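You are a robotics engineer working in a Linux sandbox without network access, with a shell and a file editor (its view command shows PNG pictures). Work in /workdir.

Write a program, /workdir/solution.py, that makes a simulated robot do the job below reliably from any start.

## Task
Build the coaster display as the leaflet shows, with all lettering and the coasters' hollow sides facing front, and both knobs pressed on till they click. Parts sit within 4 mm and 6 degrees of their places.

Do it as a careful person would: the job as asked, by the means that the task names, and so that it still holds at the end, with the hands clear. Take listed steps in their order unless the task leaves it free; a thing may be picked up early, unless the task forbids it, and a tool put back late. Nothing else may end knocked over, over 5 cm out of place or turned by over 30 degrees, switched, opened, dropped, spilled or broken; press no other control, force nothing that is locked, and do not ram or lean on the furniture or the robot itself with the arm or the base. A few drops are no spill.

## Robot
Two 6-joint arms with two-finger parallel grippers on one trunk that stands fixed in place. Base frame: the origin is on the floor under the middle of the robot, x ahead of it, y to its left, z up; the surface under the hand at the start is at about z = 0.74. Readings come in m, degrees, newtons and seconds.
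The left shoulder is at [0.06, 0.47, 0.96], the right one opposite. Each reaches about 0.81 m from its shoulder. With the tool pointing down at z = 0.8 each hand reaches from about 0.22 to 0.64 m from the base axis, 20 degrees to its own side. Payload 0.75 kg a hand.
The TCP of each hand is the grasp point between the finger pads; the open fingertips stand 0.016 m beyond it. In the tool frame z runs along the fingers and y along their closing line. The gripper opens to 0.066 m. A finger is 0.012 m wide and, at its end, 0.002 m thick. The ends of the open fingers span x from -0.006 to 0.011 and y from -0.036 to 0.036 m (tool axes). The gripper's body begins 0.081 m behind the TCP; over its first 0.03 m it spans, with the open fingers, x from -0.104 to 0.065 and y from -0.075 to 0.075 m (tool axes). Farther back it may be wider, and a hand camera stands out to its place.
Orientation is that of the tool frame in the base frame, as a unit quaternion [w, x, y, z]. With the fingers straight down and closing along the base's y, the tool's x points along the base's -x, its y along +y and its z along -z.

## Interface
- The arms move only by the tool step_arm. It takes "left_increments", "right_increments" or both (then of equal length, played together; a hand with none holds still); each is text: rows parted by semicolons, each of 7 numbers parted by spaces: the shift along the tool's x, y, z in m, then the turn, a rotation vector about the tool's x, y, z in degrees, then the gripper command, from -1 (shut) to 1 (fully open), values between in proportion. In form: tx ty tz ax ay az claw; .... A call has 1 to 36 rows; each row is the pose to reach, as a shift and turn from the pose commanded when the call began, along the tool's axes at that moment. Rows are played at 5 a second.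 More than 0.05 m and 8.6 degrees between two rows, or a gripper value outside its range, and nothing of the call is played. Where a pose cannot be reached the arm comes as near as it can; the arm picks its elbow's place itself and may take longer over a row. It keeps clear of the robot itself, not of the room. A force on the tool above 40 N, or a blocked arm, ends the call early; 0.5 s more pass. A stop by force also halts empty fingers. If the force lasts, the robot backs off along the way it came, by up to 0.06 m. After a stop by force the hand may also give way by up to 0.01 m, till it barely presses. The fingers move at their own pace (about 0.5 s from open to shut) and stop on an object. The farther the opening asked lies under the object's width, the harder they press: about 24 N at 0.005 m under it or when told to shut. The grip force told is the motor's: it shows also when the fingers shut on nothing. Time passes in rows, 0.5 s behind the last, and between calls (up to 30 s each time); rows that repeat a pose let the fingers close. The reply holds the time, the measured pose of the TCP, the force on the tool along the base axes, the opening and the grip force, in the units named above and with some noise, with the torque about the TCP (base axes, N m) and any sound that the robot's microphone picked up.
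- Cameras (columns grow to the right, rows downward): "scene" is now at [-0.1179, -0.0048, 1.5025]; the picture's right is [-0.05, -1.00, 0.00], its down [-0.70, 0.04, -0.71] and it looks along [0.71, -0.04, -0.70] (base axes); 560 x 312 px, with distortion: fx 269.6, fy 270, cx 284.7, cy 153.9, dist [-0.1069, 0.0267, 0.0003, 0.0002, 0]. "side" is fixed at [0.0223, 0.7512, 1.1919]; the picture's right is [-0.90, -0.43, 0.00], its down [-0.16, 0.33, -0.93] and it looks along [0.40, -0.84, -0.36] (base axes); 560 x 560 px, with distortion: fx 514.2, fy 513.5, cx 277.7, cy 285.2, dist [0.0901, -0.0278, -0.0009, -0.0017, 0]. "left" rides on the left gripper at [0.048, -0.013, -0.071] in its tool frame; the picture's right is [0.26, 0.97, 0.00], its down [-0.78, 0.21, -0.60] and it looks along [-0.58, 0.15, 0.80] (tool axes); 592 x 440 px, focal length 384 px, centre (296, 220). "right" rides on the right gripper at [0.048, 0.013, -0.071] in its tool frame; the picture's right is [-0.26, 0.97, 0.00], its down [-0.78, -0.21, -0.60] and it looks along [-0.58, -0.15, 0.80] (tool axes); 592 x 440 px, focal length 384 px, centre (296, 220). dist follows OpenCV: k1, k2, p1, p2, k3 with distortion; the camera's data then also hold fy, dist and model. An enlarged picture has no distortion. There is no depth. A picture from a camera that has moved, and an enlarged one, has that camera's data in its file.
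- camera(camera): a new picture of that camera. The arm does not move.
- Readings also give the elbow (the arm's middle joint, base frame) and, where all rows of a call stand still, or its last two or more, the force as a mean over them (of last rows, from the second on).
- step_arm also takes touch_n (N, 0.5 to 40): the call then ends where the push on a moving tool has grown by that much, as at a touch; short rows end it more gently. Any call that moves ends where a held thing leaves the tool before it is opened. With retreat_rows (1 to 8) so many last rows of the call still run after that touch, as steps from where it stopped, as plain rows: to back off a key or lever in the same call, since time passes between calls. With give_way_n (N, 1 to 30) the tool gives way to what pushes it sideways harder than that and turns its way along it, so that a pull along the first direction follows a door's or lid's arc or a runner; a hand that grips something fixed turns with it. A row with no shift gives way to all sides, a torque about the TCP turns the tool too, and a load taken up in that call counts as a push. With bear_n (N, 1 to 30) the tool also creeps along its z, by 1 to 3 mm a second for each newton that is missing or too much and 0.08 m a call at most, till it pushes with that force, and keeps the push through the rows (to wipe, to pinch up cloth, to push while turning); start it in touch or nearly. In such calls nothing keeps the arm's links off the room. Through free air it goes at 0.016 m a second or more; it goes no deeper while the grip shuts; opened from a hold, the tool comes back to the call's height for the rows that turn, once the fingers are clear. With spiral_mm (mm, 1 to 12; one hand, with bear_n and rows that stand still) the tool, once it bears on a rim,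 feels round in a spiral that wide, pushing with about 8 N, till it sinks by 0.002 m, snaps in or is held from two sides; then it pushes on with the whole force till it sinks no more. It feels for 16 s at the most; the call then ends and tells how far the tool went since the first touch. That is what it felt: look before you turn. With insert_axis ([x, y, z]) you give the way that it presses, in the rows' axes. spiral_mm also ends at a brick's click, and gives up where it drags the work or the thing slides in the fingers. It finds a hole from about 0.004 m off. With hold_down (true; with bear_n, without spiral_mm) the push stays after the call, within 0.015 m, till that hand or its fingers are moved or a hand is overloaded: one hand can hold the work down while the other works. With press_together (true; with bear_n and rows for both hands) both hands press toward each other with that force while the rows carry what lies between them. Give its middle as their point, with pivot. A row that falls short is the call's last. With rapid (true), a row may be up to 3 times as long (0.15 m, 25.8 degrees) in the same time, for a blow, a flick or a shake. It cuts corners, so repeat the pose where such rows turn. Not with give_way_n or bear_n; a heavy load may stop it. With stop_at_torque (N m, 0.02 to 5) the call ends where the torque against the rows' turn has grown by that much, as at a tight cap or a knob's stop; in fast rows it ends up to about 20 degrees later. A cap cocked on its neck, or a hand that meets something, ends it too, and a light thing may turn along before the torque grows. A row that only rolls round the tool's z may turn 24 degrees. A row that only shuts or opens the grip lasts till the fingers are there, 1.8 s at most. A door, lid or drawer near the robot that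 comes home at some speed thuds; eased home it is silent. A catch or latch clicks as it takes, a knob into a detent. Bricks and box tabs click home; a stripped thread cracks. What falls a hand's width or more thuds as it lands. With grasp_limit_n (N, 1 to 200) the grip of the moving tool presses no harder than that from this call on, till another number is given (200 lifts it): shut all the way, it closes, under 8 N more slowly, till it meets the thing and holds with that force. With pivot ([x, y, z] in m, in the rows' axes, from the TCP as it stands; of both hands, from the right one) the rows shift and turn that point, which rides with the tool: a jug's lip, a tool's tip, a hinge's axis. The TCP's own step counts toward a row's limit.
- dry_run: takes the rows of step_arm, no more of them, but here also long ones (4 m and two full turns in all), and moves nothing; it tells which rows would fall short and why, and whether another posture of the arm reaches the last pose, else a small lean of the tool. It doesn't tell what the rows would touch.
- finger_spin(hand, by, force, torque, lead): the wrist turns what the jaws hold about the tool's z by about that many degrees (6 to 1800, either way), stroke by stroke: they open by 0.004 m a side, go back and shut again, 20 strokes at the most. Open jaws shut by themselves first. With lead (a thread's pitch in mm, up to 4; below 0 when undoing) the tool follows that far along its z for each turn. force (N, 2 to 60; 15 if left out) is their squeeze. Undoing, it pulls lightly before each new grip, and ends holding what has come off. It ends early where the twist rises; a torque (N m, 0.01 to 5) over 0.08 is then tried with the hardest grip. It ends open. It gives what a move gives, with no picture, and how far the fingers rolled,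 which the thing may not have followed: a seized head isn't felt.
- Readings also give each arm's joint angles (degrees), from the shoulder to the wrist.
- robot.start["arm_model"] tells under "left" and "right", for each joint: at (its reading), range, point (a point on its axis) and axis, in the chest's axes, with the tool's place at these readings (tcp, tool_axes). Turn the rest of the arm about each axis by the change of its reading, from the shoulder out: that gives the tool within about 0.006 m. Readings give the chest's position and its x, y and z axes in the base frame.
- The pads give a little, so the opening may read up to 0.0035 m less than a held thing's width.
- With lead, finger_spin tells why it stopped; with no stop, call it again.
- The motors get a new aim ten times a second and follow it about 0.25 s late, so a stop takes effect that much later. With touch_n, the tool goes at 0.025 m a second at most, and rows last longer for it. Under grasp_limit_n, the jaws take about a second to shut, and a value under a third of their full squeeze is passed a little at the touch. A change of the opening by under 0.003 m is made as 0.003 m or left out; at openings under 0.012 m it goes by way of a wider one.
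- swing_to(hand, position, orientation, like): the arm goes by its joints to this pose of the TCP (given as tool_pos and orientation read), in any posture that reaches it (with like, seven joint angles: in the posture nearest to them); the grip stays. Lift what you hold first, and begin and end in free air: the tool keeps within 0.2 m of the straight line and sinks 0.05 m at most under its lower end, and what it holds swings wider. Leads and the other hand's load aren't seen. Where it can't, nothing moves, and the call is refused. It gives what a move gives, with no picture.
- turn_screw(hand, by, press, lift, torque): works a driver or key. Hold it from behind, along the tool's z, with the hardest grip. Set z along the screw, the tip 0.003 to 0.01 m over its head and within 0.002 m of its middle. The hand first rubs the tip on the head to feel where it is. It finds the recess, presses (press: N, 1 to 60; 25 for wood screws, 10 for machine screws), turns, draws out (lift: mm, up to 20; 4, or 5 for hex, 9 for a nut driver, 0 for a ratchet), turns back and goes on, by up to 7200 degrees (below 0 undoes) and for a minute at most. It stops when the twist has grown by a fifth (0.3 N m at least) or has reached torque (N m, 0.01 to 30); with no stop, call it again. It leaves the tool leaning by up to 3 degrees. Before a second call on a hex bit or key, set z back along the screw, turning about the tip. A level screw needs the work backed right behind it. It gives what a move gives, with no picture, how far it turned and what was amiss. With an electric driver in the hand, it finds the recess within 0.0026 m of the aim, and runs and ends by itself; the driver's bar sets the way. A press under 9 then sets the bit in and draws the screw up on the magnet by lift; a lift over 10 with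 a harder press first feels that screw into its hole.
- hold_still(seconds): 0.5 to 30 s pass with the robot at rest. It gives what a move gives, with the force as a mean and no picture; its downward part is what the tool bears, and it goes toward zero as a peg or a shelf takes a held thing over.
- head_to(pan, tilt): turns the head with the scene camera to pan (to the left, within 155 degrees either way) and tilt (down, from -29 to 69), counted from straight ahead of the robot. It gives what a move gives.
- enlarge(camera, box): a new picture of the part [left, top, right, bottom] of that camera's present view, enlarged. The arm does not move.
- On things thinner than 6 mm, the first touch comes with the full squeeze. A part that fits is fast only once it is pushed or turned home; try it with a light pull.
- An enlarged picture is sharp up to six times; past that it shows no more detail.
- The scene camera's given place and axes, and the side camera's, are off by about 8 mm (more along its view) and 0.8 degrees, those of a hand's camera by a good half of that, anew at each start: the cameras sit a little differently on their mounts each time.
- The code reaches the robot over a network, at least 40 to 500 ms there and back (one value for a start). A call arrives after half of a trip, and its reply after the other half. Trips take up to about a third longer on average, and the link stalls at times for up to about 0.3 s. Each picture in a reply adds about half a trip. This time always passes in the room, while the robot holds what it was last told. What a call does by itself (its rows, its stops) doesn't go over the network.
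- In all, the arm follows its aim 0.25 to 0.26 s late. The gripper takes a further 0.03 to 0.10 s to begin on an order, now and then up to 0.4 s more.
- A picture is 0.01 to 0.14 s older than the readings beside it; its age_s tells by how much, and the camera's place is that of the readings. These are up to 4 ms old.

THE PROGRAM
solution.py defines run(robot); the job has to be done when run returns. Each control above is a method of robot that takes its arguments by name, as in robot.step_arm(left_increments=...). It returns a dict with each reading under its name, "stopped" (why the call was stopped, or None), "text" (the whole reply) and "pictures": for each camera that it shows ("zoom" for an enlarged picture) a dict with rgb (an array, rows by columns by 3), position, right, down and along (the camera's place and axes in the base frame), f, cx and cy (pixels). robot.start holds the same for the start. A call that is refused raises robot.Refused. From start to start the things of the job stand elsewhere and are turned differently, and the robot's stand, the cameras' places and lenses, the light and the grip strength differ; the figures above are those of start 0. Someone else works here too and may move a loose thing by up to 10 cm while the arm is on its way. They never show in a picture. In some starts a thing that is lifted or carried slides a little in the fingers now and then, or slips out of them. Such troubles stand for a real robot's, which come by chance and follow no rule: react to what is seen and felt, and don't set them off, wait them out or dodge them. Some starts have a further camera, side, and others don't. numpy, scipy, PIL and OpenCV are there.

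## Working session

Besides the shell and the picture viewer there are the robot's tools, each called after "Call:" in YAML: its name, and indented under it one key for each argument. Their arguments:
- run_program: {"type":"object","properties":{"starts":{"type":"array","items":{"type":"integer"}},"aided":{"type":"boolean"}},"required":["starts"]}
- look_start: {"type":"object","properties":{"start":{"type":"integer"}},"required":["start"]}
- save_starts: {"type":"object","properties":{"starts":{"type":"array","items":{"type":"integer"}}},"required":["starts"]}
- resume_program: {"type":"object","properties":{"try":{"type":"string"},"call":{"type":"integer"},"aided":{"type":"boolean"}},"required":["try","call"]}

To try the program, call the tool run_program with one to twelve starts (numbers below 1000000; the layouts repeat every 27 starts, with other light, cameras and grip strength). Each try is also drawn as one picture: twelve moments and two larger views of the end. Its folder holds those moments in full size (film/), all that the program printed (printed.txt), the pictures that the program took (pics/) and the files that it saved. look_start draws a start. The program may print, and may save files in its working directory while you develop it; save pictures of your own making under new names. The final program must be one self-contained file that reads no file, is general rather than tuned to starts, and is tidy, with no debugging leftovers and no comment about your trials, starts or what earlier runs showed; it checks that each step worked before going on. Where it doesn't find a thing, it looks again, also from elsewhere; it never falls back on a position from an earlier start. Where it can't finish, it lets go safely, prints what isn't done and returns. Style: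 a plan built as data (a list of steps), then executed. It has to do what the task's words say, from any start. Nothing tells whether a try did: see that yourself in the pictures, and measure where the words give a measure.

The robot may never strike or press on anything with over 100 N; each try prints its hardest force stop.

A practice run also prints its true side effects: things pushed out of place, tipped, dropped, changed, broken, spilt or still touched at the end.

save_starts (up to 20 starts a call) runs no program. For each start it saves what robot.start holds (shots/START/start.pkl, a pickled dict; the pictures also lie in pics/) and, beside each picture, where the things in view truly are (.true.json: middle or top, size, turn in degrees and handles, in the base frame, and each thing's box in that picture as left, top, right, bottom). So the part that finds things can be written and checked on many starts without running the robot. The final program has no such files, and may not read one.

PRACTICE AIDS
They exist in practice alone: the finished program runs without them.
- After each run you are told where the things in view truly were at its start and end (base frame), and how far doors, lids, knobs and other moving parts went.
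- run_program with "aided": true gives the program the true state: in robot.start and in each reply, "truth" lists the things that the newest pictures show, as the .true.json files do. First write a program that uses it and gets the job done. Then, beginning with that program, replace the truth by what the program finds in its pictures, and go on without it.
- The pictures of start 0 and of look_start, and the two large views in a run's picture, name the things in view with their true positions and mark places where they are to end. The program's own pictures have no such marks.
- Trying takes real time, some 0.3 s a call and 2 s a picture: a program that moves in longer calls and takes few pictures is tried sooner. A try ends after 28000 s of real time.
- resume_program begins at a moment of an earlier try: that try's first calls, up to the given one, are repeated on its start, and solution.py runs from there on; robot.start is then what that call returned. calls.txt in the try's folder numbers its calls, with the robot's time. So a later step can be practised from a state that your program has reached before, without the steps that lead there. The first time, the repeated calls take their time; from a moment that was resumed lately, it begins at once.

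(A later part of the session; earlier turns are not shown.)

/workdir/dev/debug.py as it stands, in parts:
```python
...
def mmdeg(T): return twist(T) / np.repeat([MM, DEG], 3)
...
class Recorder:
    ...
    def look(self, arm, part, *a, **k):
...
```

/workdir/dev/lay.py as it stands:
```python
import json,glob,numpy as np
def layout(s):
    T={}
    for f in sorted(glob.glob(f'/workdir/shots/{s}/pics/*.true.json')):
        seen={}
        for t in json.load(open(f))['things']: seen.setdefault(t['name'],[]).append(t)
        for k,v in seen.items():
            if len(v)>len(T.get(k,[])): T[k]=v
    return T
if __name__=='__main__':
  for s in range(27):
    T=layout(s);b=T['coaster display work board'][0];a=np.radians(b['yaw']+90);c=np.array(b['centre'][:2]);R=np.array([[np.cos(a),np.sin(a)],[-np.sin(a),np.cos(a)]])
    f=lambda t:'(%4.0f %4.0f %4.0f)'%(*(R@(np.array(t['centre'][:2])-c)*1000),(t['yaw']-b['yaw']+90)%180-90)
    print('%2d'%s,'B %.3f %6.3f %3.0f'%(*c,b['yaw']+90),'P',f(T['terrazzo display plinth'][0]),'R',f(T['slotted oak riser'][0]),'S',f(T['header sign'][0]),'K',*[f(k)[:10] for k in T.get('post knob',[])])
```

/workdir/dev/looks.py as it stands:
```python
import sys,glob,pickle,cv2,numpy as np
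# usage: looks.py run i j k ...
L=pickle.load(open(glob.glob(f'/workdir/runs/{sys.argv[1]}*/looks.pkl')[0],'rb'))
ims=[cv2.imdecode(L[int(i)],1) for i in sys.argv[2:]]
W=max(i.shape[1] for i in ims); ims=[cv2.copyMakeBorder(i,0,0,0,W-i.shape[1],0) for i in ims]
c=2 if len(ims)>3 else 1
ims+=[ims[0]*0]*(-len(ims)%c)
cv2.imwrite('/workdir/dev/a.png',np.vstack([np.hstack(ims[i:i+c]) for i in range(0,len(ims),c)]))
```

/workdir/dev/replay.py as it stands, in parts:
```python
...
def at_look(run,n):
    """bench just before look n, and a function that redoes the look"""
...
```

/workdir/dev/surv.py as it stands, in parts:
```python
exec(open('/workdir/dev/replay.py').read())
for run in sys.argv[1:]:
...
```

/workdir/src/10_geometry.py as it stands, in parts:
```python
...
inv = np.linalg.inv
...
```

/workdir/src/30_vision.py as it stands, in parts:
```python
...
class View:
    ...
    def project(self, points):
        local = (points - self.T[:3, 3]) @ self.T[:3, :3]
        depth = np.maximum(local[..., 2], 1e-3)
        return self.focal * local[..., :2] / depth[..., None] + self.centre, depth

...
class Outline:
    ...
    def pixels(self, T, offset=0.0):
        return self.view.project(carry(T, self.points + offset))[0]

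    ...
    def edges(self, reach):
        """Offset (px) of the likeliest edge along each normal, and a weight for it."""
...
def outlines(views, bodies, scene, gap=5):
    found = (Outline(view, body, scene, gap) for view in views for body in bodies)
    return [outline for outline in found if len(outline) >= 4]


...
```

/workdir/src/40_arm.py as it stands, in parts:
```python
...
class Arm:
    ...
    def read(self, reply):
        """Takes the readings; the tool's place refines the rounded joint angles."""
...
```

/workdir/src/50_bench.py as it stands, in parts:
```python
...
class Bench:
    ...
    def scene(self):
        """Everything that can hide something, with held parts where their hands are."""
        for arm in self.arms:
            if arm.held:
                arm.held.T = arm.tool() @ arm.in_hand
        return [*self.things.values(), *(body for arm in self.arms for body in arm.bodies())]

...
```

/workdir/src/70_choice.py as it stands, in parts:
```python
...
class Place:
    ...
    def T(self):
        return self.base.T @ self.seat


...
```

Call:
run_program:
  starts: [48,41]
  aided: true

```text
start 48: the program ran to its end; ended at 2137 s after 1096 calls; force stops 0; side effects: none; picture: runs/023_start48/film.png
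truly, at the start (base frame, m): terrazzo display plinth middle [0.567, 0.012, 0.773], turned -91.0 degrees; slotted oak riser middle [0.363, -0.065, 0.771], turned 94.0 degrees; purple display coaster middle [0.388, -0.322, 0.8], turned -90.0 degrees; blue display coaster middle [0.55, -0.306, 0.8], turned -90.0 degrees; green display coaster middle [0.28, -0.322, 0.8], turned -90.0 degrees; yellow display coaster middle [0.442, -0.306, 0.8], turned -90.0 degrees; orange display coaster middle [0.334, -0.306, 0.8], turned -90.0 degrees; red display coaster middle [0.496, -0.322, 0.8], turned -90.0 degrees; sign post middle [0.531, 0.338, 0.852], turned -90.0 degrees; sign post middle [0.531, 0.268, 0.852], turned -90.0 degrees; header sign middle [0.295, -0.002, 0.769], turned -90.0 degrees; black price tile middle [0.351, 0.303, 0.774], turned -90.0 degrees; white price tile middle [0.291, 0.303, 0.774], turned -90.0 degrees; post knob middle [0.461, 0.349, 0.762], turned 28.0 degrees; post knob middle [0.449, 0.197, 0.762], turned -17.0 degrees; coaster display work board middle [0.415, -0.002, 0.753], turned -90.0 degrees
truly, at the end (base frame, m): terrazzo display plinth middle [0.378, 0.004, 0.777], turned -92.0 degrees; slotted oak riser middle [0.415, 0.003, 0.813], turned 88.0 degrees; purple display coaster middle [0.419, 0.106, 0.868], turned -92.0 degrees; blue display coaster middle [0.415, 0.004, 0.868], turned -92.0 degrees; green display coaster middle [0.412, -0.1, 0.868], turned -92.0 degrees; yellow display coaster middle [0.37, 0.108, 0.823], turned -92.0 degrees; orange display coaster middle [0.366, 0.006, 0.823], turned -92.0 degrees; red display coaster middle [0.363, -0.099, 0.823], turned -92.0 degrees; sign post middle [0.421, 0.183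, 0.871], turned 76.0 degrees; sign post middle [0.409, -0.177, 0.871], turned -153.0 degrees; header sign middle [0.415, 0.003, 0.943], turned -92.0 degrees; black price tile middle [0.332, 0.058, 0.8], turned -92.0 degrees; white price tile middle [0.328, -0.047, 0.8], turned -92.0 degrees; post knob middle [0.421, 0.183, 0.977], turned -105.0 degrees; post knob middle [0.409, -0.177, 0.977], turned 132.0 degrees
knob 2 left 0.80 1044

start 41: the program ran to its end; ended at 2074 s after 1468 calls; force stops 0; side effects: none; picture: runs/023_start41/film.png
truly, at the start (base frame, m): terrazzo display plinth middle [0.541, -0.011, 0.777], turned 83.0 degrees; slotted oak riser middle [0.421, -0.041, 0.771], turned -91.0 degrees; purple display coaster middle [0.43, -0.361, 0.8], turned -91.0 degrees; blue display coaster middle [0.592, -0.347, 0.8], turned -91.0 degrees; green display coaster middle [0.322, -0.359, 0.8], turned -91.0 degrees; yellow display coaster middle [0.484, -0.345, 0.8], turned -91.0 degrees; orange display coaster middle [0.376, -0.344, 0.8], turned -91.0 degrees; red display coaster middle [0.538, -0.362, 0.8], turned -91.0 degrees; sign post middle [0.58, 0.297, 0.852], turned -91.0 degrees; sign post middle [0.579, 0.227, 0.852], turned -91.0 degrees; header sign middle [0.365, -0.04, 0.769], turned -95.0 degrees; black price tile middle [0.4, 0.265, 0.774], turned -91.0 degrees; white price tile middle [0.34, 0.265, 0.774], turned -91.0 degrees; post knob middle [0.475, 0.313, 0.762], turned 6.0 degrees; post knob middle [0.489, 0.229, 0.762], turned -91.0 degrees; coaster display work board middle [0.461, -0.041, 0.753], turned -91.0 degrees
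truly, at the end (base frame, m): terrazzo display plinth middle [0.366, -0.004, 0.777], turned 89.0 degrees; slotted oak riser middle [0.329, -0.003, 0.813], turned -91.0 degrees; purple display coaster middle [0.328, -0.111, 0.868], turned 89.0 degrees; blue display coaster middle [0.329, -0.003, 0.868], turned 89.0 degrees; green display coaster middle [0.33, 0.106, 0.868], turned 89.0 degrees; yellow display coaster middle [0.377, -0.112, 0.823], turned 89.0 degrees; orange display coaster middle [0.378, -0.005, 0.823], turned 89.0 degrees; red display coaster middle [0.38, 0.104, 0.823], turned 89.0 degrees; sign post middle [0.332, 0.177, 0.871], turned -88.0 degrees; sign post middle [0.326, -0.183, 0.871], turned 142.0 degrees; header sign middle [0.329, -0.004, 0.943], turned 89.0 degrees; black price tile middle [0.469, -0.048, 0.752], turned 92.0 degrees; white price tile middle [0.415, 0.048, 0.8], turned 89.0 degrees; post knob middle [0.457, 0.306, 0.762], turned 22.0 degrees; post knob middle [0.326, -0.183, 0.977], turned -94.0 degrees
TROUBLE the knob 1 is not where it was 774 | TROUBLE the knob 2 does not go in 1010 | TROUBLE the knob 2 does not go in 1216 | TROUBLE the knob 2 does not go in 1429 | FAILED the knob 2 does not go in
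```

```bash
cd /workdir; grep -n "raise\|slid\|haul" runs/023_start48/log.txt | cut -c1-230 | head -24; tail -1 runs/023_start48/log.txt; grep -n "^[a-zA-Z]" runs/023_start41/log.txt | cut -c1-100; awk '/^black tile/,/^(purple|green|white)/' runs/023_start41/log.txt | cut -c1-140 | head -70
```

```text
41:slide knob 1 [0.81 1.   0.48 0.59 0.8 ] [-2.45  3.52  1.41 10.17  6.05  0.12]
59:   haul 28 [(array([ 17.8, -12.5,  -9.1]), 1), (array([13.4,  7.4, -6.6]), 0)]
60:   haul 22 [(array([18. , -9.8, -7.1]), 2), (array([13.8,  7.2, -5.5]), 1)]
61:   haul 16 [(array([20.7, -9.4, -9.2]), 2), (array([13.8,  7.1, -8. ]), 1)]
62:   haul 11 [(array([18.3, -6.1, -7. ]), 3), (array([15.6,  7.5, -9.1]), 1)]
63:   haul 11 [(array([19.7, -7.3, -7.4]), 3), (array([15.9,  5.4, -7.8]), 1)]
70:  slid [10.65  0.87  0.84 -0.02  0.02  0.57] [401.07  -1.62 749.     0.    -0.    -0.1 ]
80:  raise 6 3.632472426462228 [(array([ 9. , -4.7, -7.7]), 0.0078, array([ 2.59, -0.13, -4.7 ])), (array([ 9.9,  7.2, -7.8]), 0.0079, array([ 2.4 , -0.09, -5.37]))]
81:  raise 8 3.0029509710855735 [(array([ 4.3, -2.1, -6.9]), 0.0078, array([ 2.18, -0.41, -3.59])), (array([10.7,  7.3, -9.4]), 0.0079, array([ 1.87, -0.07, -4.46]))]
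82:  raise 10 2.414130430393162 [(array([ 3.7, -1.5, -7.6]), 0.0077, array([ 1.6 , -0.38, -2.68])), (array([  3.8,   2.4, -10.2]), 0.0078, array([ 1.33, -0.37, -3.46]))]
83:  raise 12 2.037997463250192 [(array([  1.9,  -1.2, -10.3]), 0.0077, array([ 1.26, -0.48, -2.17])), (array([ 1.3,  1.6, -8.8]), 0.0078, array([ 1.09, -0.3 , -2.85]))]
84:  raise 14 1.6817661458234734 [(array([  4.1,  -1.6, -13. ]), 0.0077, array([ 1.01, -0.49, -1.5 ])), (array([  2.3,   1.4, -10.5]), 0.0077, array([ 0.92, -0.2 , -2.34]))]
85:  raise 16 1.3639915807199965 [(array([  2.6,  -1.4, -11.8]), 0.0077, array([ 0.92, -0.49, -1.1 ])), (array([  1.1,   0.3, -12.2]), 0.0077, array([ 0.73, -0.35, -2.06]))]
86:  raise 18 0.9753057547520628 [(array([ -0.4,   1.1, -13.1]), 0.0077, array([ 1.08, -0.35, -0.58])), (array([ -0.6,  -0.8, -13.1]), 0.0077, array([ 0.66, -0.36, -1.56]))]
87:  raise 20 0.580238248602287 [(array([  0.4,   0.4, -13.4]), 0.0077, array([ 0.89, -0.35, -0.29])), (array([ -1.9,  -2.3, -13.6]), 0.0077, array([ 0.82, -0.2 , -0.95]))]
88:  raise 22 -0.13295172100417327 [(array([  0.4,  -0.1, -13.4]), 0.0077, array([ 1.43, -0.46,  0.7 ])), (array([ -0.6,  -1.5, -15.5]), 0.0077, array([ 1.34, -0.36,  0.02]))]
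89:  raise 24 -1.1532903560966394 [(array([  0.5,   0.7, -11.3]), 0.0077, array([ 2.65, -0.83,  2.26])), (array([ -1.1,  -1.5, -19.3]), 0.0077, array([ 2.25, -0.67,  1.63]))]
90:   haul 42 [(array([ 29.7, -18.5, -17.9]), 1), (array([ 27.8,  17.2, -14.8]), 1)]
91:   haul 47 [(array([ 18. ,  -6.6, -15.3]), 2), (array([ 18.5,   7.4, -13. ]), 1)]
92:   haul 44 [(array([ 25.1,  -9.4, -15.4]), 2), (array([ 28.1,  12.5, -14. ]), 1)]
93:   haul 44 [(array([ 21.9,  -6.1, -13.6]), 2), (array([ 23. ,   8.4, -14. ]), 1)]
94:   haul 42 [(array([ 23.1,  -5.4, -14.5]), 3), (array([ 21.9,   5.1, -13.1]), 2)]
95:   haul 39 [(array([ 20.7,  -3.3, -14. ]), 3), (array([ 23.9,   4. , -12.4]), 3)]
96:   haul 36 [(array([ 20.4,  -1.6, -12.8]), 3), (array([ 19.5,   1.2, -13.9]), 3)]
 cpu 157.852121953
5:riser right 0.12 72
20:sign right 0.10 111
35:left [0.2, inf]
36:right [0.0, 1.6]
72:riser right 0.03 221
94:post 1 left 0.62 267
113:post 2 left 0.03 312
133:black tile left 1.24 356
136:slide black tile [0.78 0.7  0.44 0.78 0.69] [ 1.2   0.57 -1.62  0.64 -1.14  0.4 ]
139:slide black tile [0.8  0.63 0.33 0.88 0.71] [-0.31  0.09 -0.42  0.32  0.99 -0.59]
141:slide black tile [0.75 0.67 0.51 0.91 0.69] [ 6.28 -0.11 -8.3   0.24 -6.56 -0.55]
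154:slide black tile [0.72 0.9  0.74 0.75 0.53] [ 4.35 -0.23 -4.79 -0.05 -5.22 -0.88]
165:slide black tile [0.72 0.6  0.87 0.58 0.58] [  6.35  -2.25 -13.26  -3.53  -4.86  -0.21]
170:white tile left 0.09 417
185:slide white tile [0.91 0.84 0.44 0.92 0.8 ] [ 0.19 -0.2  -3.26 -0.82 -0.56 -0.62]
190:green coaster right 0.10 459
210:blue coaster right 0.04 503
230:purple coaster right 0.03 546
249:red coaster right 0.48 588
268:orange coaster right 0.26 630
287:yellow coaster right 0.20 672
307:sign right 0.05 715
337:knob 1 left 3.75 771
339:TROUBLE the knob 1 is not where it was 774
345:knob 1 left 3.76 791
369:knob 2 left 0.80 836
377:slide knob 2 [0.82 0.75 0.46 0.72 0.92] [ 2.84  1.06  2.42  0.66 -3.88 -0.  ]
391:slide knob 2 [0.72 0.85 0.65 0.67 0.58] [  3.07   0.88   0.11   2.7  -10.03   0.02]
400:slide knob 2 [0.8  0.89 0.19 0.74 0.75] [ 2.36  0.65  2.43  1.26 -5.44 -0.04]
410:slide knob 2 [0.81 0.64 0.64 0.68 0.84] [ 2.97  0.14  1.5   0.18 -4.46  0.04]
412:slide knob 2 [0.76 0.73 0.53 0.8  0.81] [ 2.8   0.08  1.99 -0.11 -1.73 -0.11]
427:slide knob 2 [0.82 0.77 0.37 0.79 0.83] [ 2.73  0.22  1.91 -0.19 -1.94 -0.11]
437:slide knob 2 [0.8  0.73 0.46 0.81 0.81] [ 2.52 -0.18  1.7  -0.34 -1.63 -0.08]
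442:slide knob 2 [0.82 0.8  0.44 0.85 0.81] [-0.05 -0.32 -0.23 -0.69  0.66  0.01]
450:slide knob 2 [0.72 0.77 0.36 0.8  0.83] [ 2.44  0.11  1.77  0.07 -1.27 -0.04]
460:slide knob 2 [0.81 0.59 0.09 0.8  0.88] [ 1.98  0.23  1.57  0.44 -1.28 -0.03]
462:slide knob 2 [0.82 0.65 0.41 0.76 0.84] [ 1.8  -0.16  1.26 -0.39 -1.11 -0.1 ]
474:TROUBLE the knob 2 does not go in 1010
489:knob 2 left 0.80 1049
497:slide knob 2 [0.76 0.93 0.47 0.67 0.85] [ 2.11  0.04  0.41 -0.06 -7.39  0.  ]
511:slide knob 2 [0.76 0.87 0.12 0.65 0.87] [ 2.14  0.26  2.71  0.16 -2.68  0.02]
520:slide knob 2 [0.79 0.9  0.09 0.69 0.93] [ 1.64  0.11  2.35  0.09 -1.93  0.  ]
537:slide knob 2 [0.82 0.88 0.1  0.71 0.88] [ 1.99  0.02  2.38 -0.01 -3.57  0.  ]
582:TROUBLE the knob 2 does not go in 1216
584:slide knob 2 [0.84 0.83 0.22 0.78 0.84] [-0.35  0.44 -0.44  0.35  2.59  0.01]
598:knob 2 left 0.80 1254
618:slide knob 2 [0.72 0.84 0.64 0.72 0.68] [  1.52  -0.26  -3.41  -0.21 -10.66   0.02]
620:slide knob 2 [0.79 0.8  0.12 0.7  0.78] [ 3.51  0.26  1.16  0.18 -7.69 -0.04]
697:TROUBLE the knob 2 does not go in 1429
698:slide knob 2 [0.85 0.77 0.18 0.87 0.75] [-1.03  0.01 -0.44  0.    5.2  -0.  ]
710:FAILED the knob 2 does not go in
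black tile left 1.24 356
   look 32 black tile 0.80 part [-0.18  0.03  0.18  0.02 -0.12 -0.26] arm [-0.6  -0.53  0.  ]
  grip 0.005 [ 0.87 -0.95  1.82  0.14  0.41  0.07]
slide black tile [0.78 0.7  0.44 0.78 0.69] [ 1.2   0.57 -1.62  0.64 -1.14  0.4 ]
   look 33 black tile 0.78 part [-2.88  1.47 28.87  1.27 -0.53  0.54] arm [-0.66 -0.57  0.1 ]
   follow plinth 0.94 0.73 [-1.5  -0.04  0.   -0.01  0.05 -0.  ]
slide black tile [0.8  0.63 0.33 0.88 0.71] [-0.31  0.09 -0.42  0.32  0.99 -0.59]
   look 34 black tile 0.88 part [-3.42  0.12 -0.82 -1.17  4.45 -1.09] arm [-0.25 -1.17 -0.18]
slide black tile [0.75 0.67 0.51 0.91 0.69] [ 6.28 -0.11 -8.3   0.24 -6.56 -0.55]
   look 35 black tile 0.91 part [ 13.68   5.03 -28.21   1.5  -13.35   0.75] arm [-0.12 -0.38 -0.33]
   entry [ 4.14  0.74  6.75 -0.83 -0.88 -0.46] [ 4.4 -7.2 -1.4]
   18 [ 2.15 -2.89  5.16 -1.17 -0.98 -0.03] [ 0.7 -1.5 -2. ]
   15 [ 0.08 -0.86  5.03 -0.57 -0.42 -0.06] [ 5.1 -7.7 -1.7]
   12 [ 0.16 -1.61  4.19 -0.74 -0.27 -0.12] [ 3.5 -5.2 -1.5]
   9 [-0.07 -0.1   4.38 -0.35 -0.22 -0.02] [ 2.4 -3.4 -0.6]
   wiggle [ 2.24  1.23  4.57 -0.27 -0.23 -0.29] [ 3.1 -4.5 -1.2]
   wiggle [-2.14 -1.96  4.56 -0.3  -0.15  0.17] [ 3.2 -3.3 -0.8]
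   look 36 black tile 0.44 part [-14.58  -1.7   -3.19  -0.56  13.86   2.11] arm [-0.19 -0.34  0.25]
   seen [-6.91 -1.51 11.73 -0.51  5.26  1.44] [ 3.2 -3.3 -0.8]
   follow plinth 0.94 0.74 [ 0.   -0.    0.   -0.01  0.04  0.  ]
   look 37 black tile 0.83 part [ 0.15  0.45  1.78 -0.15  0.67 -0.83] arm [-0.53 -0.51  0.07]
slide black tile [0.72 0.9  0.74 0.75 0.53] [ 4.35 -0.23 -4.79 -0.05 -5.22 -0.88]
   look 38 black tile 0.90 part [  4.45   0.95 -33.54   0.27  -6.73   0.59] arm [-0.03 -0.44 -0.48]
   entry [ 6.17  1.53 15.74  0.37 -5.86 -0.45] [-2.1  3.5  0.4]
   18 [ 4.96  2.45  7.33 -0.31 -0.64 -0.5 ] [ 4.6 -7.8  1.1]
   15 [ 4.69  2.22  7.31 -0.34 -0.66 -0.23] [ 2.1 -2.8 -0.8]
   12 [ 3.99  2.8   7.18  0.07 -0.7  -0.23] [ 3.6 -6.7  3.3]
   9 [ 1.96  2.95  6.97  0.35 -0.49 -0.27] [ 1.9 -2.5  3.5]
   wiggle [-16.61 -10.73   3.41  -0.13   0.39   1.35] [ 4.3 -0.6  0.1]
   6 [-16.45 -10.58   3.44  -0.07   0.31   1.39] [2.2 2.5 1.2]
   3 [-16.47  -9.33   3.7    0.14   0.46   1.36] [3.5 0.5 2.3]
   0 [-16.4   -8.07   3.69   0.39   0.56   1.37] [3.  0.9 2. ]
slide black tile [0.72 0.6  0.87 0.58 0.58] [  6.35  -2.25 -13.26  -3.53  -4.86  -0.21]
   look 39 black tile 0.87 part [-23.53 -11.52 -18.52  -3.26   7.33   2.44] arm [-0.3  -0.26  0.24]
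   seen [-15.44  -9.73  -5.17  -2.98   1.48   1.83] [3.  0.9 2. ]
   look 40 black tile 0.52 part [ 0.3   1.86  0.05 -0.04 -0.59 -0.2 ] arm [-0.72 -0.04  0.54]
  left 0.51674026 [-0.02  1.96  0.05 -0.04 -0.59 -0.22]
white tile left 0.09 417
```

```bash
cd /workdir; python dev/looks.py 023_start41 33 34 35 36 37 38 39 40
```

```text
(no output)
```

View /workdir/dev/a.png

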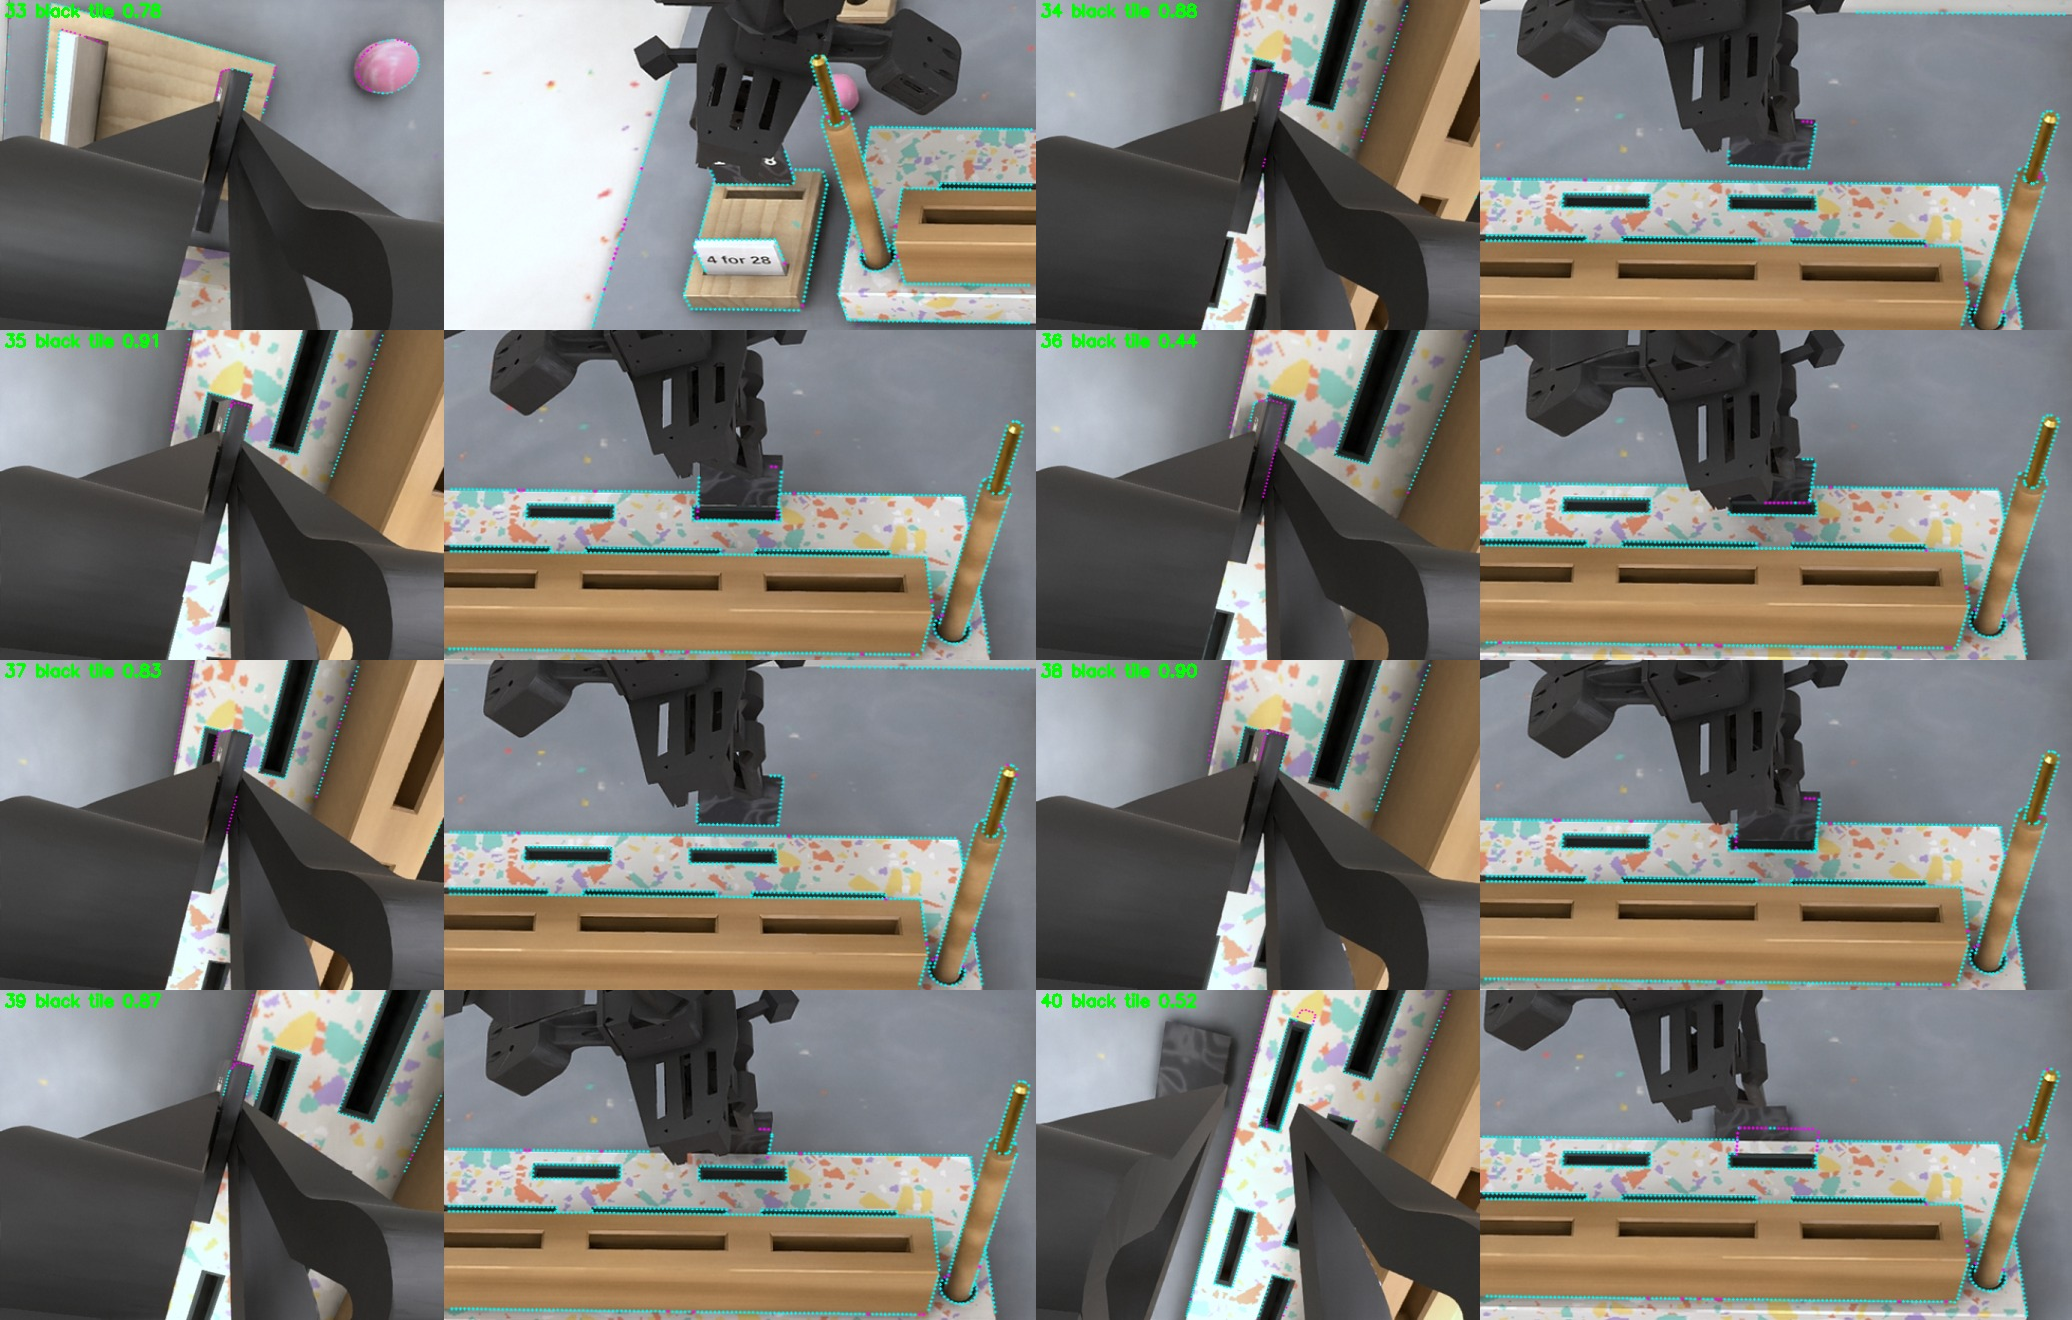

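```bash
cd /workdir; sed -n 345,412p runs/023_start41/log.txt | cut -c1-130
```

```text
knob 1 left 3.76 791
   follow knob 1 0.87 0.80 [ 1.47  1.53 -0.    0.    0.   -0.  ]
   look 89 knob 1 0.73 part [ 0.25 -0.11 -0.    0.   -0.    0.06] arm [-0.14 -0.44  0.23]
   follow knob 1 0.96 0.96 [ 1.53 -1.47 -0.    0.    0.   -0.  ]
  grip 0.0234 [-0.32  0.36  0.02  0.03 -0.15 -0.02]
   look 90 knob 1 0.72 part [ 1.5  -0.02 27.18  1.67 -0.6  -0.34] arm [ 0.13 -1.43 -0.06]
   follow plinth 0.96 0.39 [ 1.5   0.03  0.   -0.   -0.01  0.  ]
   look 91 knob 1 0.69 part [-0.62 -1.47  0.2   0.3   0.28  0.05] arm [-0.3  -0.99 -0.19]
   look 92 knob 1 0.65 part [  4.17  -2.03 -22.48   0.19   0.24   0.48] arm [ 0.47 -0.79 -0.44]
   entry [ 0.69  0.73 10.66  0.49  0.24  0.06] [-0.3  0.5 -0.7]
   16 [ 0.19 -0.36  9.39  0.09  0.19  0.09] [ 2.6 -5.   0.9]
   13 [-0.23  0.05  8.6   0.26  0.38  0.06] [ 1.3 -3.2  1.9]
   10 [ 0.93 -0.41  8.44  0.02 -0.07  0.18] [ 2.8 -4.4  2.6]
   7 [0.43 0.25 3.44 0.11 0.29 0.36] [ 0.7 -3.   1.4]
   4 [ 0.31 -0.16  2.69 -0.06  0.03  0.1 ] [ 1.1 -2.6  2.3]
   1 [ 1.07 -0.77  2.41 -0.36 -0.1   0.2 ] [ 1.5 -1.9  2.6]
   -2 [ 1.57 -1.61  1.92 -0.82 -0.29  0.32] [ 2.2 -5.2  4.9]
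   look 93 knob 1 0.65 part [  1.13  -2.14 -18.57  -0.77  -0.44   0.17] arm [ 0.18 -0.53 -0.62]
   seen [ 2.69 -0.55  1.2  -0.59  0.35  0.25] [ 2.2 -5.2  4.9]
   press 5 [ 3.58 -0.31  0.99 -0.73 -0.05  0.49] [-1.   1.5  8.6]
   press 10 [ 3.3  -0.25  0.08 -0.8  -0.09  0.54] [ 2.9 -3.9 14. ]
   look 94 knob 1 0.78 part [ 0.99  1.92 -0.01  0.   -0.   -0.1 ] arm [-0.66 -1.02  0.14]
  left 0.7799409 [ 2.55 -0.53  0.    0.61  0.14 -0.  ]
   follow knob 2 0.00 0.02 [-105.23 -122.98    0.     -0.      0.      0.  ]
knob 2 left 0.80 836
   follow knob 2 0.82 0.78 [ 0.  0.  0. -0.  0.  0.]
   look 95 knob 2 0.86 part [ 0.46  0.36 -0.   -0.    0.   -0.07] arm [-0.83 -1.26 -0.06]
   follow knob 2 0.75 0.74 [-1.47 -1.53  0.   -0.    0.   -0.  ]
  grip 0.0238 [-0.65 -0.41  0.64  0.06 -0.04 -0.2 ]
   look 96 knob 2 0.63 part [-3.97 -0.6  26.7  -0.84  3.27  0.2 ] arm [-0.2  -0.49  0.48]
   follow plinth 0.96 0.39 [ 1.5   0.03  0.    0.   -0.01 -0.  ]
   look 97 knob 2 0.64 part [ 2.42 -0.42 -1.34  0.33 -3.74  0.09] arm [-1.15 -0.94 -1.39]
slide knob 2 [0.82 0.75 0.46 0.72 0.92] [ 2.84  1.06  2.42  0.66 -3.88 -0.  ]
   look 98 knob 2 0.92 part [  1.03  -1.52 -20.85   0.25  -0.11  -0.1 ] arm [-0.02 -0.36  0.33]
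   entry [-0.24 -3.34 12.82 -0.8   0.26 -0.09] [-1.7  2.1  0.2]
   13 [ 0.05 -2.32 12.8  -0.58  0.15 -0.08] [-2.1  2.8  1.4]
   10 [ 0.81 -0.76 12.47 -0.19  0.01 -0.16] [-1.5  1.6  4.9]
   7 [ 1.59  2.69 12.42  0.76 -0.2  -0.1 ] [ 1.5 -1.9 10.6]
   wiggle [ 2.42  1.14 12.61  0.7  -0.25 -0.15] [ 0.5 -0.1  9.6]
   wiggle [ 0.98  2.1  12.57  0.73 -0.38  0.16] [-0.6 -0.5 10.9]
   wiggle [ 3.18 -0.38 12.49  0.44 -0.24 -0.35] [-1.5  1.3  9.7]
   wiggle [ 0.77  1.38 12.55  0.61 -0.24  0.  ] [ 0.  -0.9 10.9]
   wiggle [ 3.77  0.1  12.55  0.65 -0.33 -0.43] [-0.6  0.8  9.6]
   look 99 knob 2 0.84 part [ 1.16 -1.77 -9.07  0.47  1.97 -0.57] arm [-0.75  0.32 -0.64]
   seen [ 4.49 -4.98 11.97  2.11 -2.77 -0.4 ] [-0.6  0.8  9.6]
   follow plinth 0.93 0.37 [ 3.5   0.09 -0.    0.    0.   -0.5 ]
slide knob 2 [0.72 0.85 0.65 0.67 0.58] [  3.07   0.88   0.11   2.7  -10.03   0.02]
   look 100 knob 2 0.85 part [ 1.    1.19 -0.3   3.12 -9.04  0.06] arm [-0.71 -0.26  0.44]
   look 101 knob 2 0.77 part [ -5.52   1.54 -24.31  -4.14  10.19   0.2 ] arm [-0.41 -0.47  0.18]
   entry [ 0.24 -0.16 11.91 -0.72  0.17  0.07] [ 0.3 -0.2  1.8]
   4 [ 0.24 -0.76  8.96 -0.91  0.19  0.25] [ 0.1 -0.2  2.2]
   1 [-0.3  -0.    5.47 -0.64  0.28 -0.07] [ 0.2 -0.9  2.7]
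   -2 [-0.53 -0.18  3.34 -0.76  0.29 -0.07] [ 0.6 -1.4  3.2]
   -5 [-0.89 -0.85  3.14 -0.96  0.43 -0.05] [-1.4  1.   6.1]
   wiggle [-1.17 -2.21  3.21 -1.3   0.52  0.05] [ 1.  -0.6  8.6]
slide knob 2 [0.8  0.89 0.19 0.74 0.75] [ 2.36  0.65  2.43  1.26 -5.44 -0.04]
   look 102 knob 2 0.89 part [  3.3    0.51 -12.2    0.87  -6.02  -0.04] arm [-0.84 -0.4  -0.57]
   seen [ 4.88  0.56  4.95 -0.38 -4.03  0.23] [ 1.  -0.6  8.6]
   press 5 [ 1.35 -1.17  4.99 -0.33 -0.19  0.5 ] [ 0.6  0.1 10.4]
   press 10 [ 0.98 -1.    4.9  -0.74  0.13  0.64] [ 1.   1.  14.9]
   press 15 [ 1.11 -0.72  4.86 -0.73  0.23  0.29] [ 0.   1.9 19.5]
   press 20 [ 1.13 -1.07  4.76 -0.8   0.24  0.33] [ 0.4  1.7 24.2]
   press 25 [ 1.06 -0.87  4.65 -0.79  0.25  0.33] [ 1.8  1.6 29.8]
   press 30 [ 1.41  0.47  4.02 -0.32  0.22  0.37] [-0.8  2.3 29.5]
   follow plinth 0.96 0.38 [ 1.5   0.03  0.   -0.01 -0.03 -0.  ]
slide knob 2 [0.81 0.64 0.64 0.68 0.84] [ 2.97  0.14  1.5   0.18 -4.46  0.04]
   look 103 knob 2 0.84 part [-0.61  0.21  2.2  -0.13 -0.99  0.19] arm [-0.81 -0.52  0.76]
slide knob 2 [0.76 0.73 0.53 0.8  0.81] [ 2.8   0.08  1.99 -0.11 -1.73 -0.11]
```

```bash
cd /workdir; python dev/looks.py 023_start41 95 96 97 98 99 100 101 102
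```

```text
(no output)
```

View /workdir/dev/a.png

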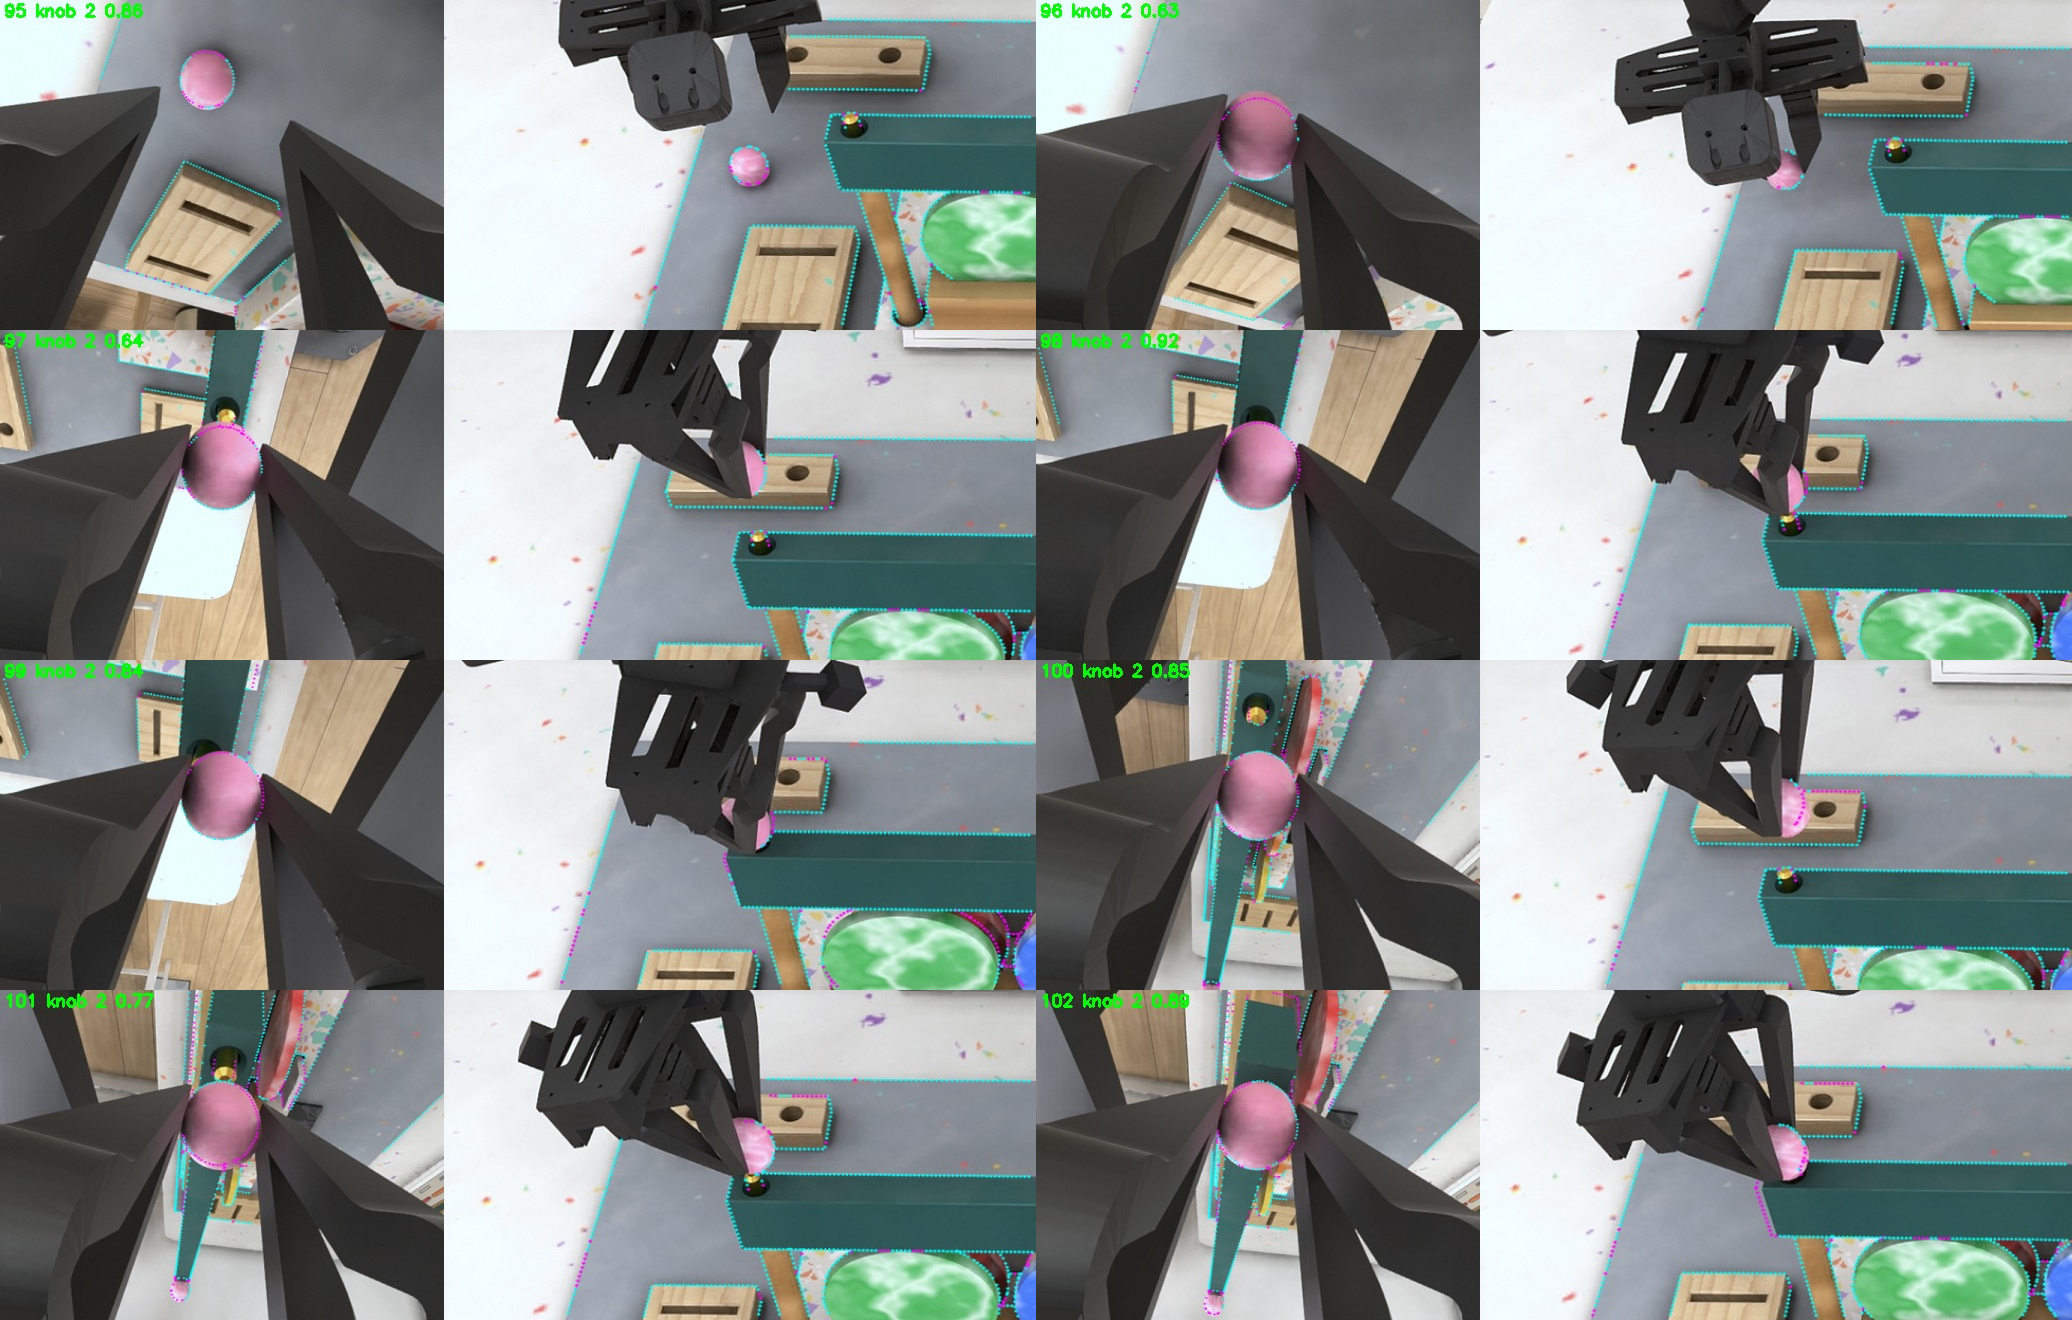

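```bash
cd /workdir; cat > dev/crop.py <<'E'
exec(open('/workdir/dev/replay.py').read())
# usage: crop.py run n1 n2 ... : raw crops about the part (hand view, head view) and the fit
ims=[]
for n in sys.argv[2:]:
    b,arm,part,a,k=at_look(sys.argv[1],int(n))
    old=fit; V={}
    def f(views,*aa,**kk): V['v']=views; return old(views,*aa,**kk)
    fit=f; b.scene(); before=part.T.copy()
    r=b.look(arm,part,*a,**k); fit=old
    print(n,part.name,'%.2f'%r,mmdeg(inv(before)@part.T))
    col=[]
    for v in V['v']:
        px=v.project(part.points)[0]; c=(px.min(0)+px.max(0))/2; h=np.ptp(px,axis=0).max()*0.75; S=330; sc=S/2/h
        M=np.array([[sc,0,S/2-sc*c[0]],[0,sc,S/2-sc*c[1]]])
        im=cv2.warpAffine((np.clip(v.image[...,::-1],0,1.25)*204).astype('u1'),M,(S,S),flags=cv2.INTER_CUBIC)
        for line in outlines([v],list(b.things.values()),b.scene(),4):
            off,w=line.edges(3)
            for u,o,kk in zip(line.pixels(line.body.T),off,w):
                cv2.circle(im,tuple(np.round((M[:,:2]@u+M[:,2])*8).astype(int)),8,(255,255,0) if kk>.2 and abs(o)<1.3 else (0,255,255) if kk>.2 else (0,0,255),-1,cv2.LINE_AA,3)
        cv2.putText(im,n,(4,16),0,.55,(0,255,0),2); col.append(im)
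    ims.append(np.vstack(col))
ims+=[ims[0]*0]*(-len(ims)%6 if len(ims)>6 else 0)
cv2.imwrite('/workdir/dev/a.png',np.vstack([np.hstack(ims[i:i+6]) for i in range(0,len(ims),6)]))
E
python dev/crop.py 023_start41 89 90 91 93 94 95 96 97 99 100 101 102; python - <<'E'
import sys; sys.path.insert(0,'/workdir/dev')
from lay import layout
print(layout(0)['post knob'][0], layout(0)['sign post'][0])
E
```

```text
89 knob 1 0.73 [ 0.25 -0.11 -0.    0.   -0.    0.06]
90 knob 1 0.72 [ 0.98  0.06 -0.4   1.39 -0.54  0.  ]
91 knob 1 0.69 [-0.62 -1.47  0.2   0.3   0.28  0.05]
93 knob 1 0.65 [ 0.18 -0.3  -0.67  0.56  0.12  0.05]
94 knob 1 0.78 [ 0.99  1.92 -0.01  0.   -0.   -0.1 ]
95 knob 2 0.86 [ 0.46  0.36 -0.   -0.    0.   -0.07]
96 knob 2 0.63 [-1.64 -0.88 -0.12 -0.94  2.77  0.15]
97 knob 2 0.64 [ 2.42 -0.42 -1.34  0.33 -3.74  0.09]
99 knob 2 0.84 [ 0.42 -0.48 -0.58  1.1  -1.9  -0.19]
slide knob 2 [0.72 0.85 0.65 0.67 0.58] [  3.07   0.88   0.11   2.7  -10.03   0.02]
100 knob 2 0.85 [ 1.    1.19 -0.3   3.12 -9.04  0.06]
101 knob 2 0.77 [-3.66 -0.6  -3.55 -0.76  0.59 -0.02]
slide knob 2 [0.8  0.89 0.19 0.74 0.75] [ 2.36  0.65  2.43  1.26 -5.44 -0.04]
102 knob 2 0.89 [ 2.23  0.88  1.85  1.41 -5.66  0.03]
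{'name': 'post knob', 'centre': [0.428, 0.332, 0.762], 'size': [0.025, 0.025, 0.027], 'yaw': -123.0, 'tilt': 0, 'foot_top_z': [0.749, 0.776], 'box': [487, 127, 518, 155]} {'name': 'sign post', 'centre': [0.532, 0.326, 0.852], 'size': [0.016, 0.016, 0.204], 'yaw': -91.0, 'tilt': 0, 'foot_top_z': [0.75, 0.954], 'box': [491, 280, 516, 322]}
```

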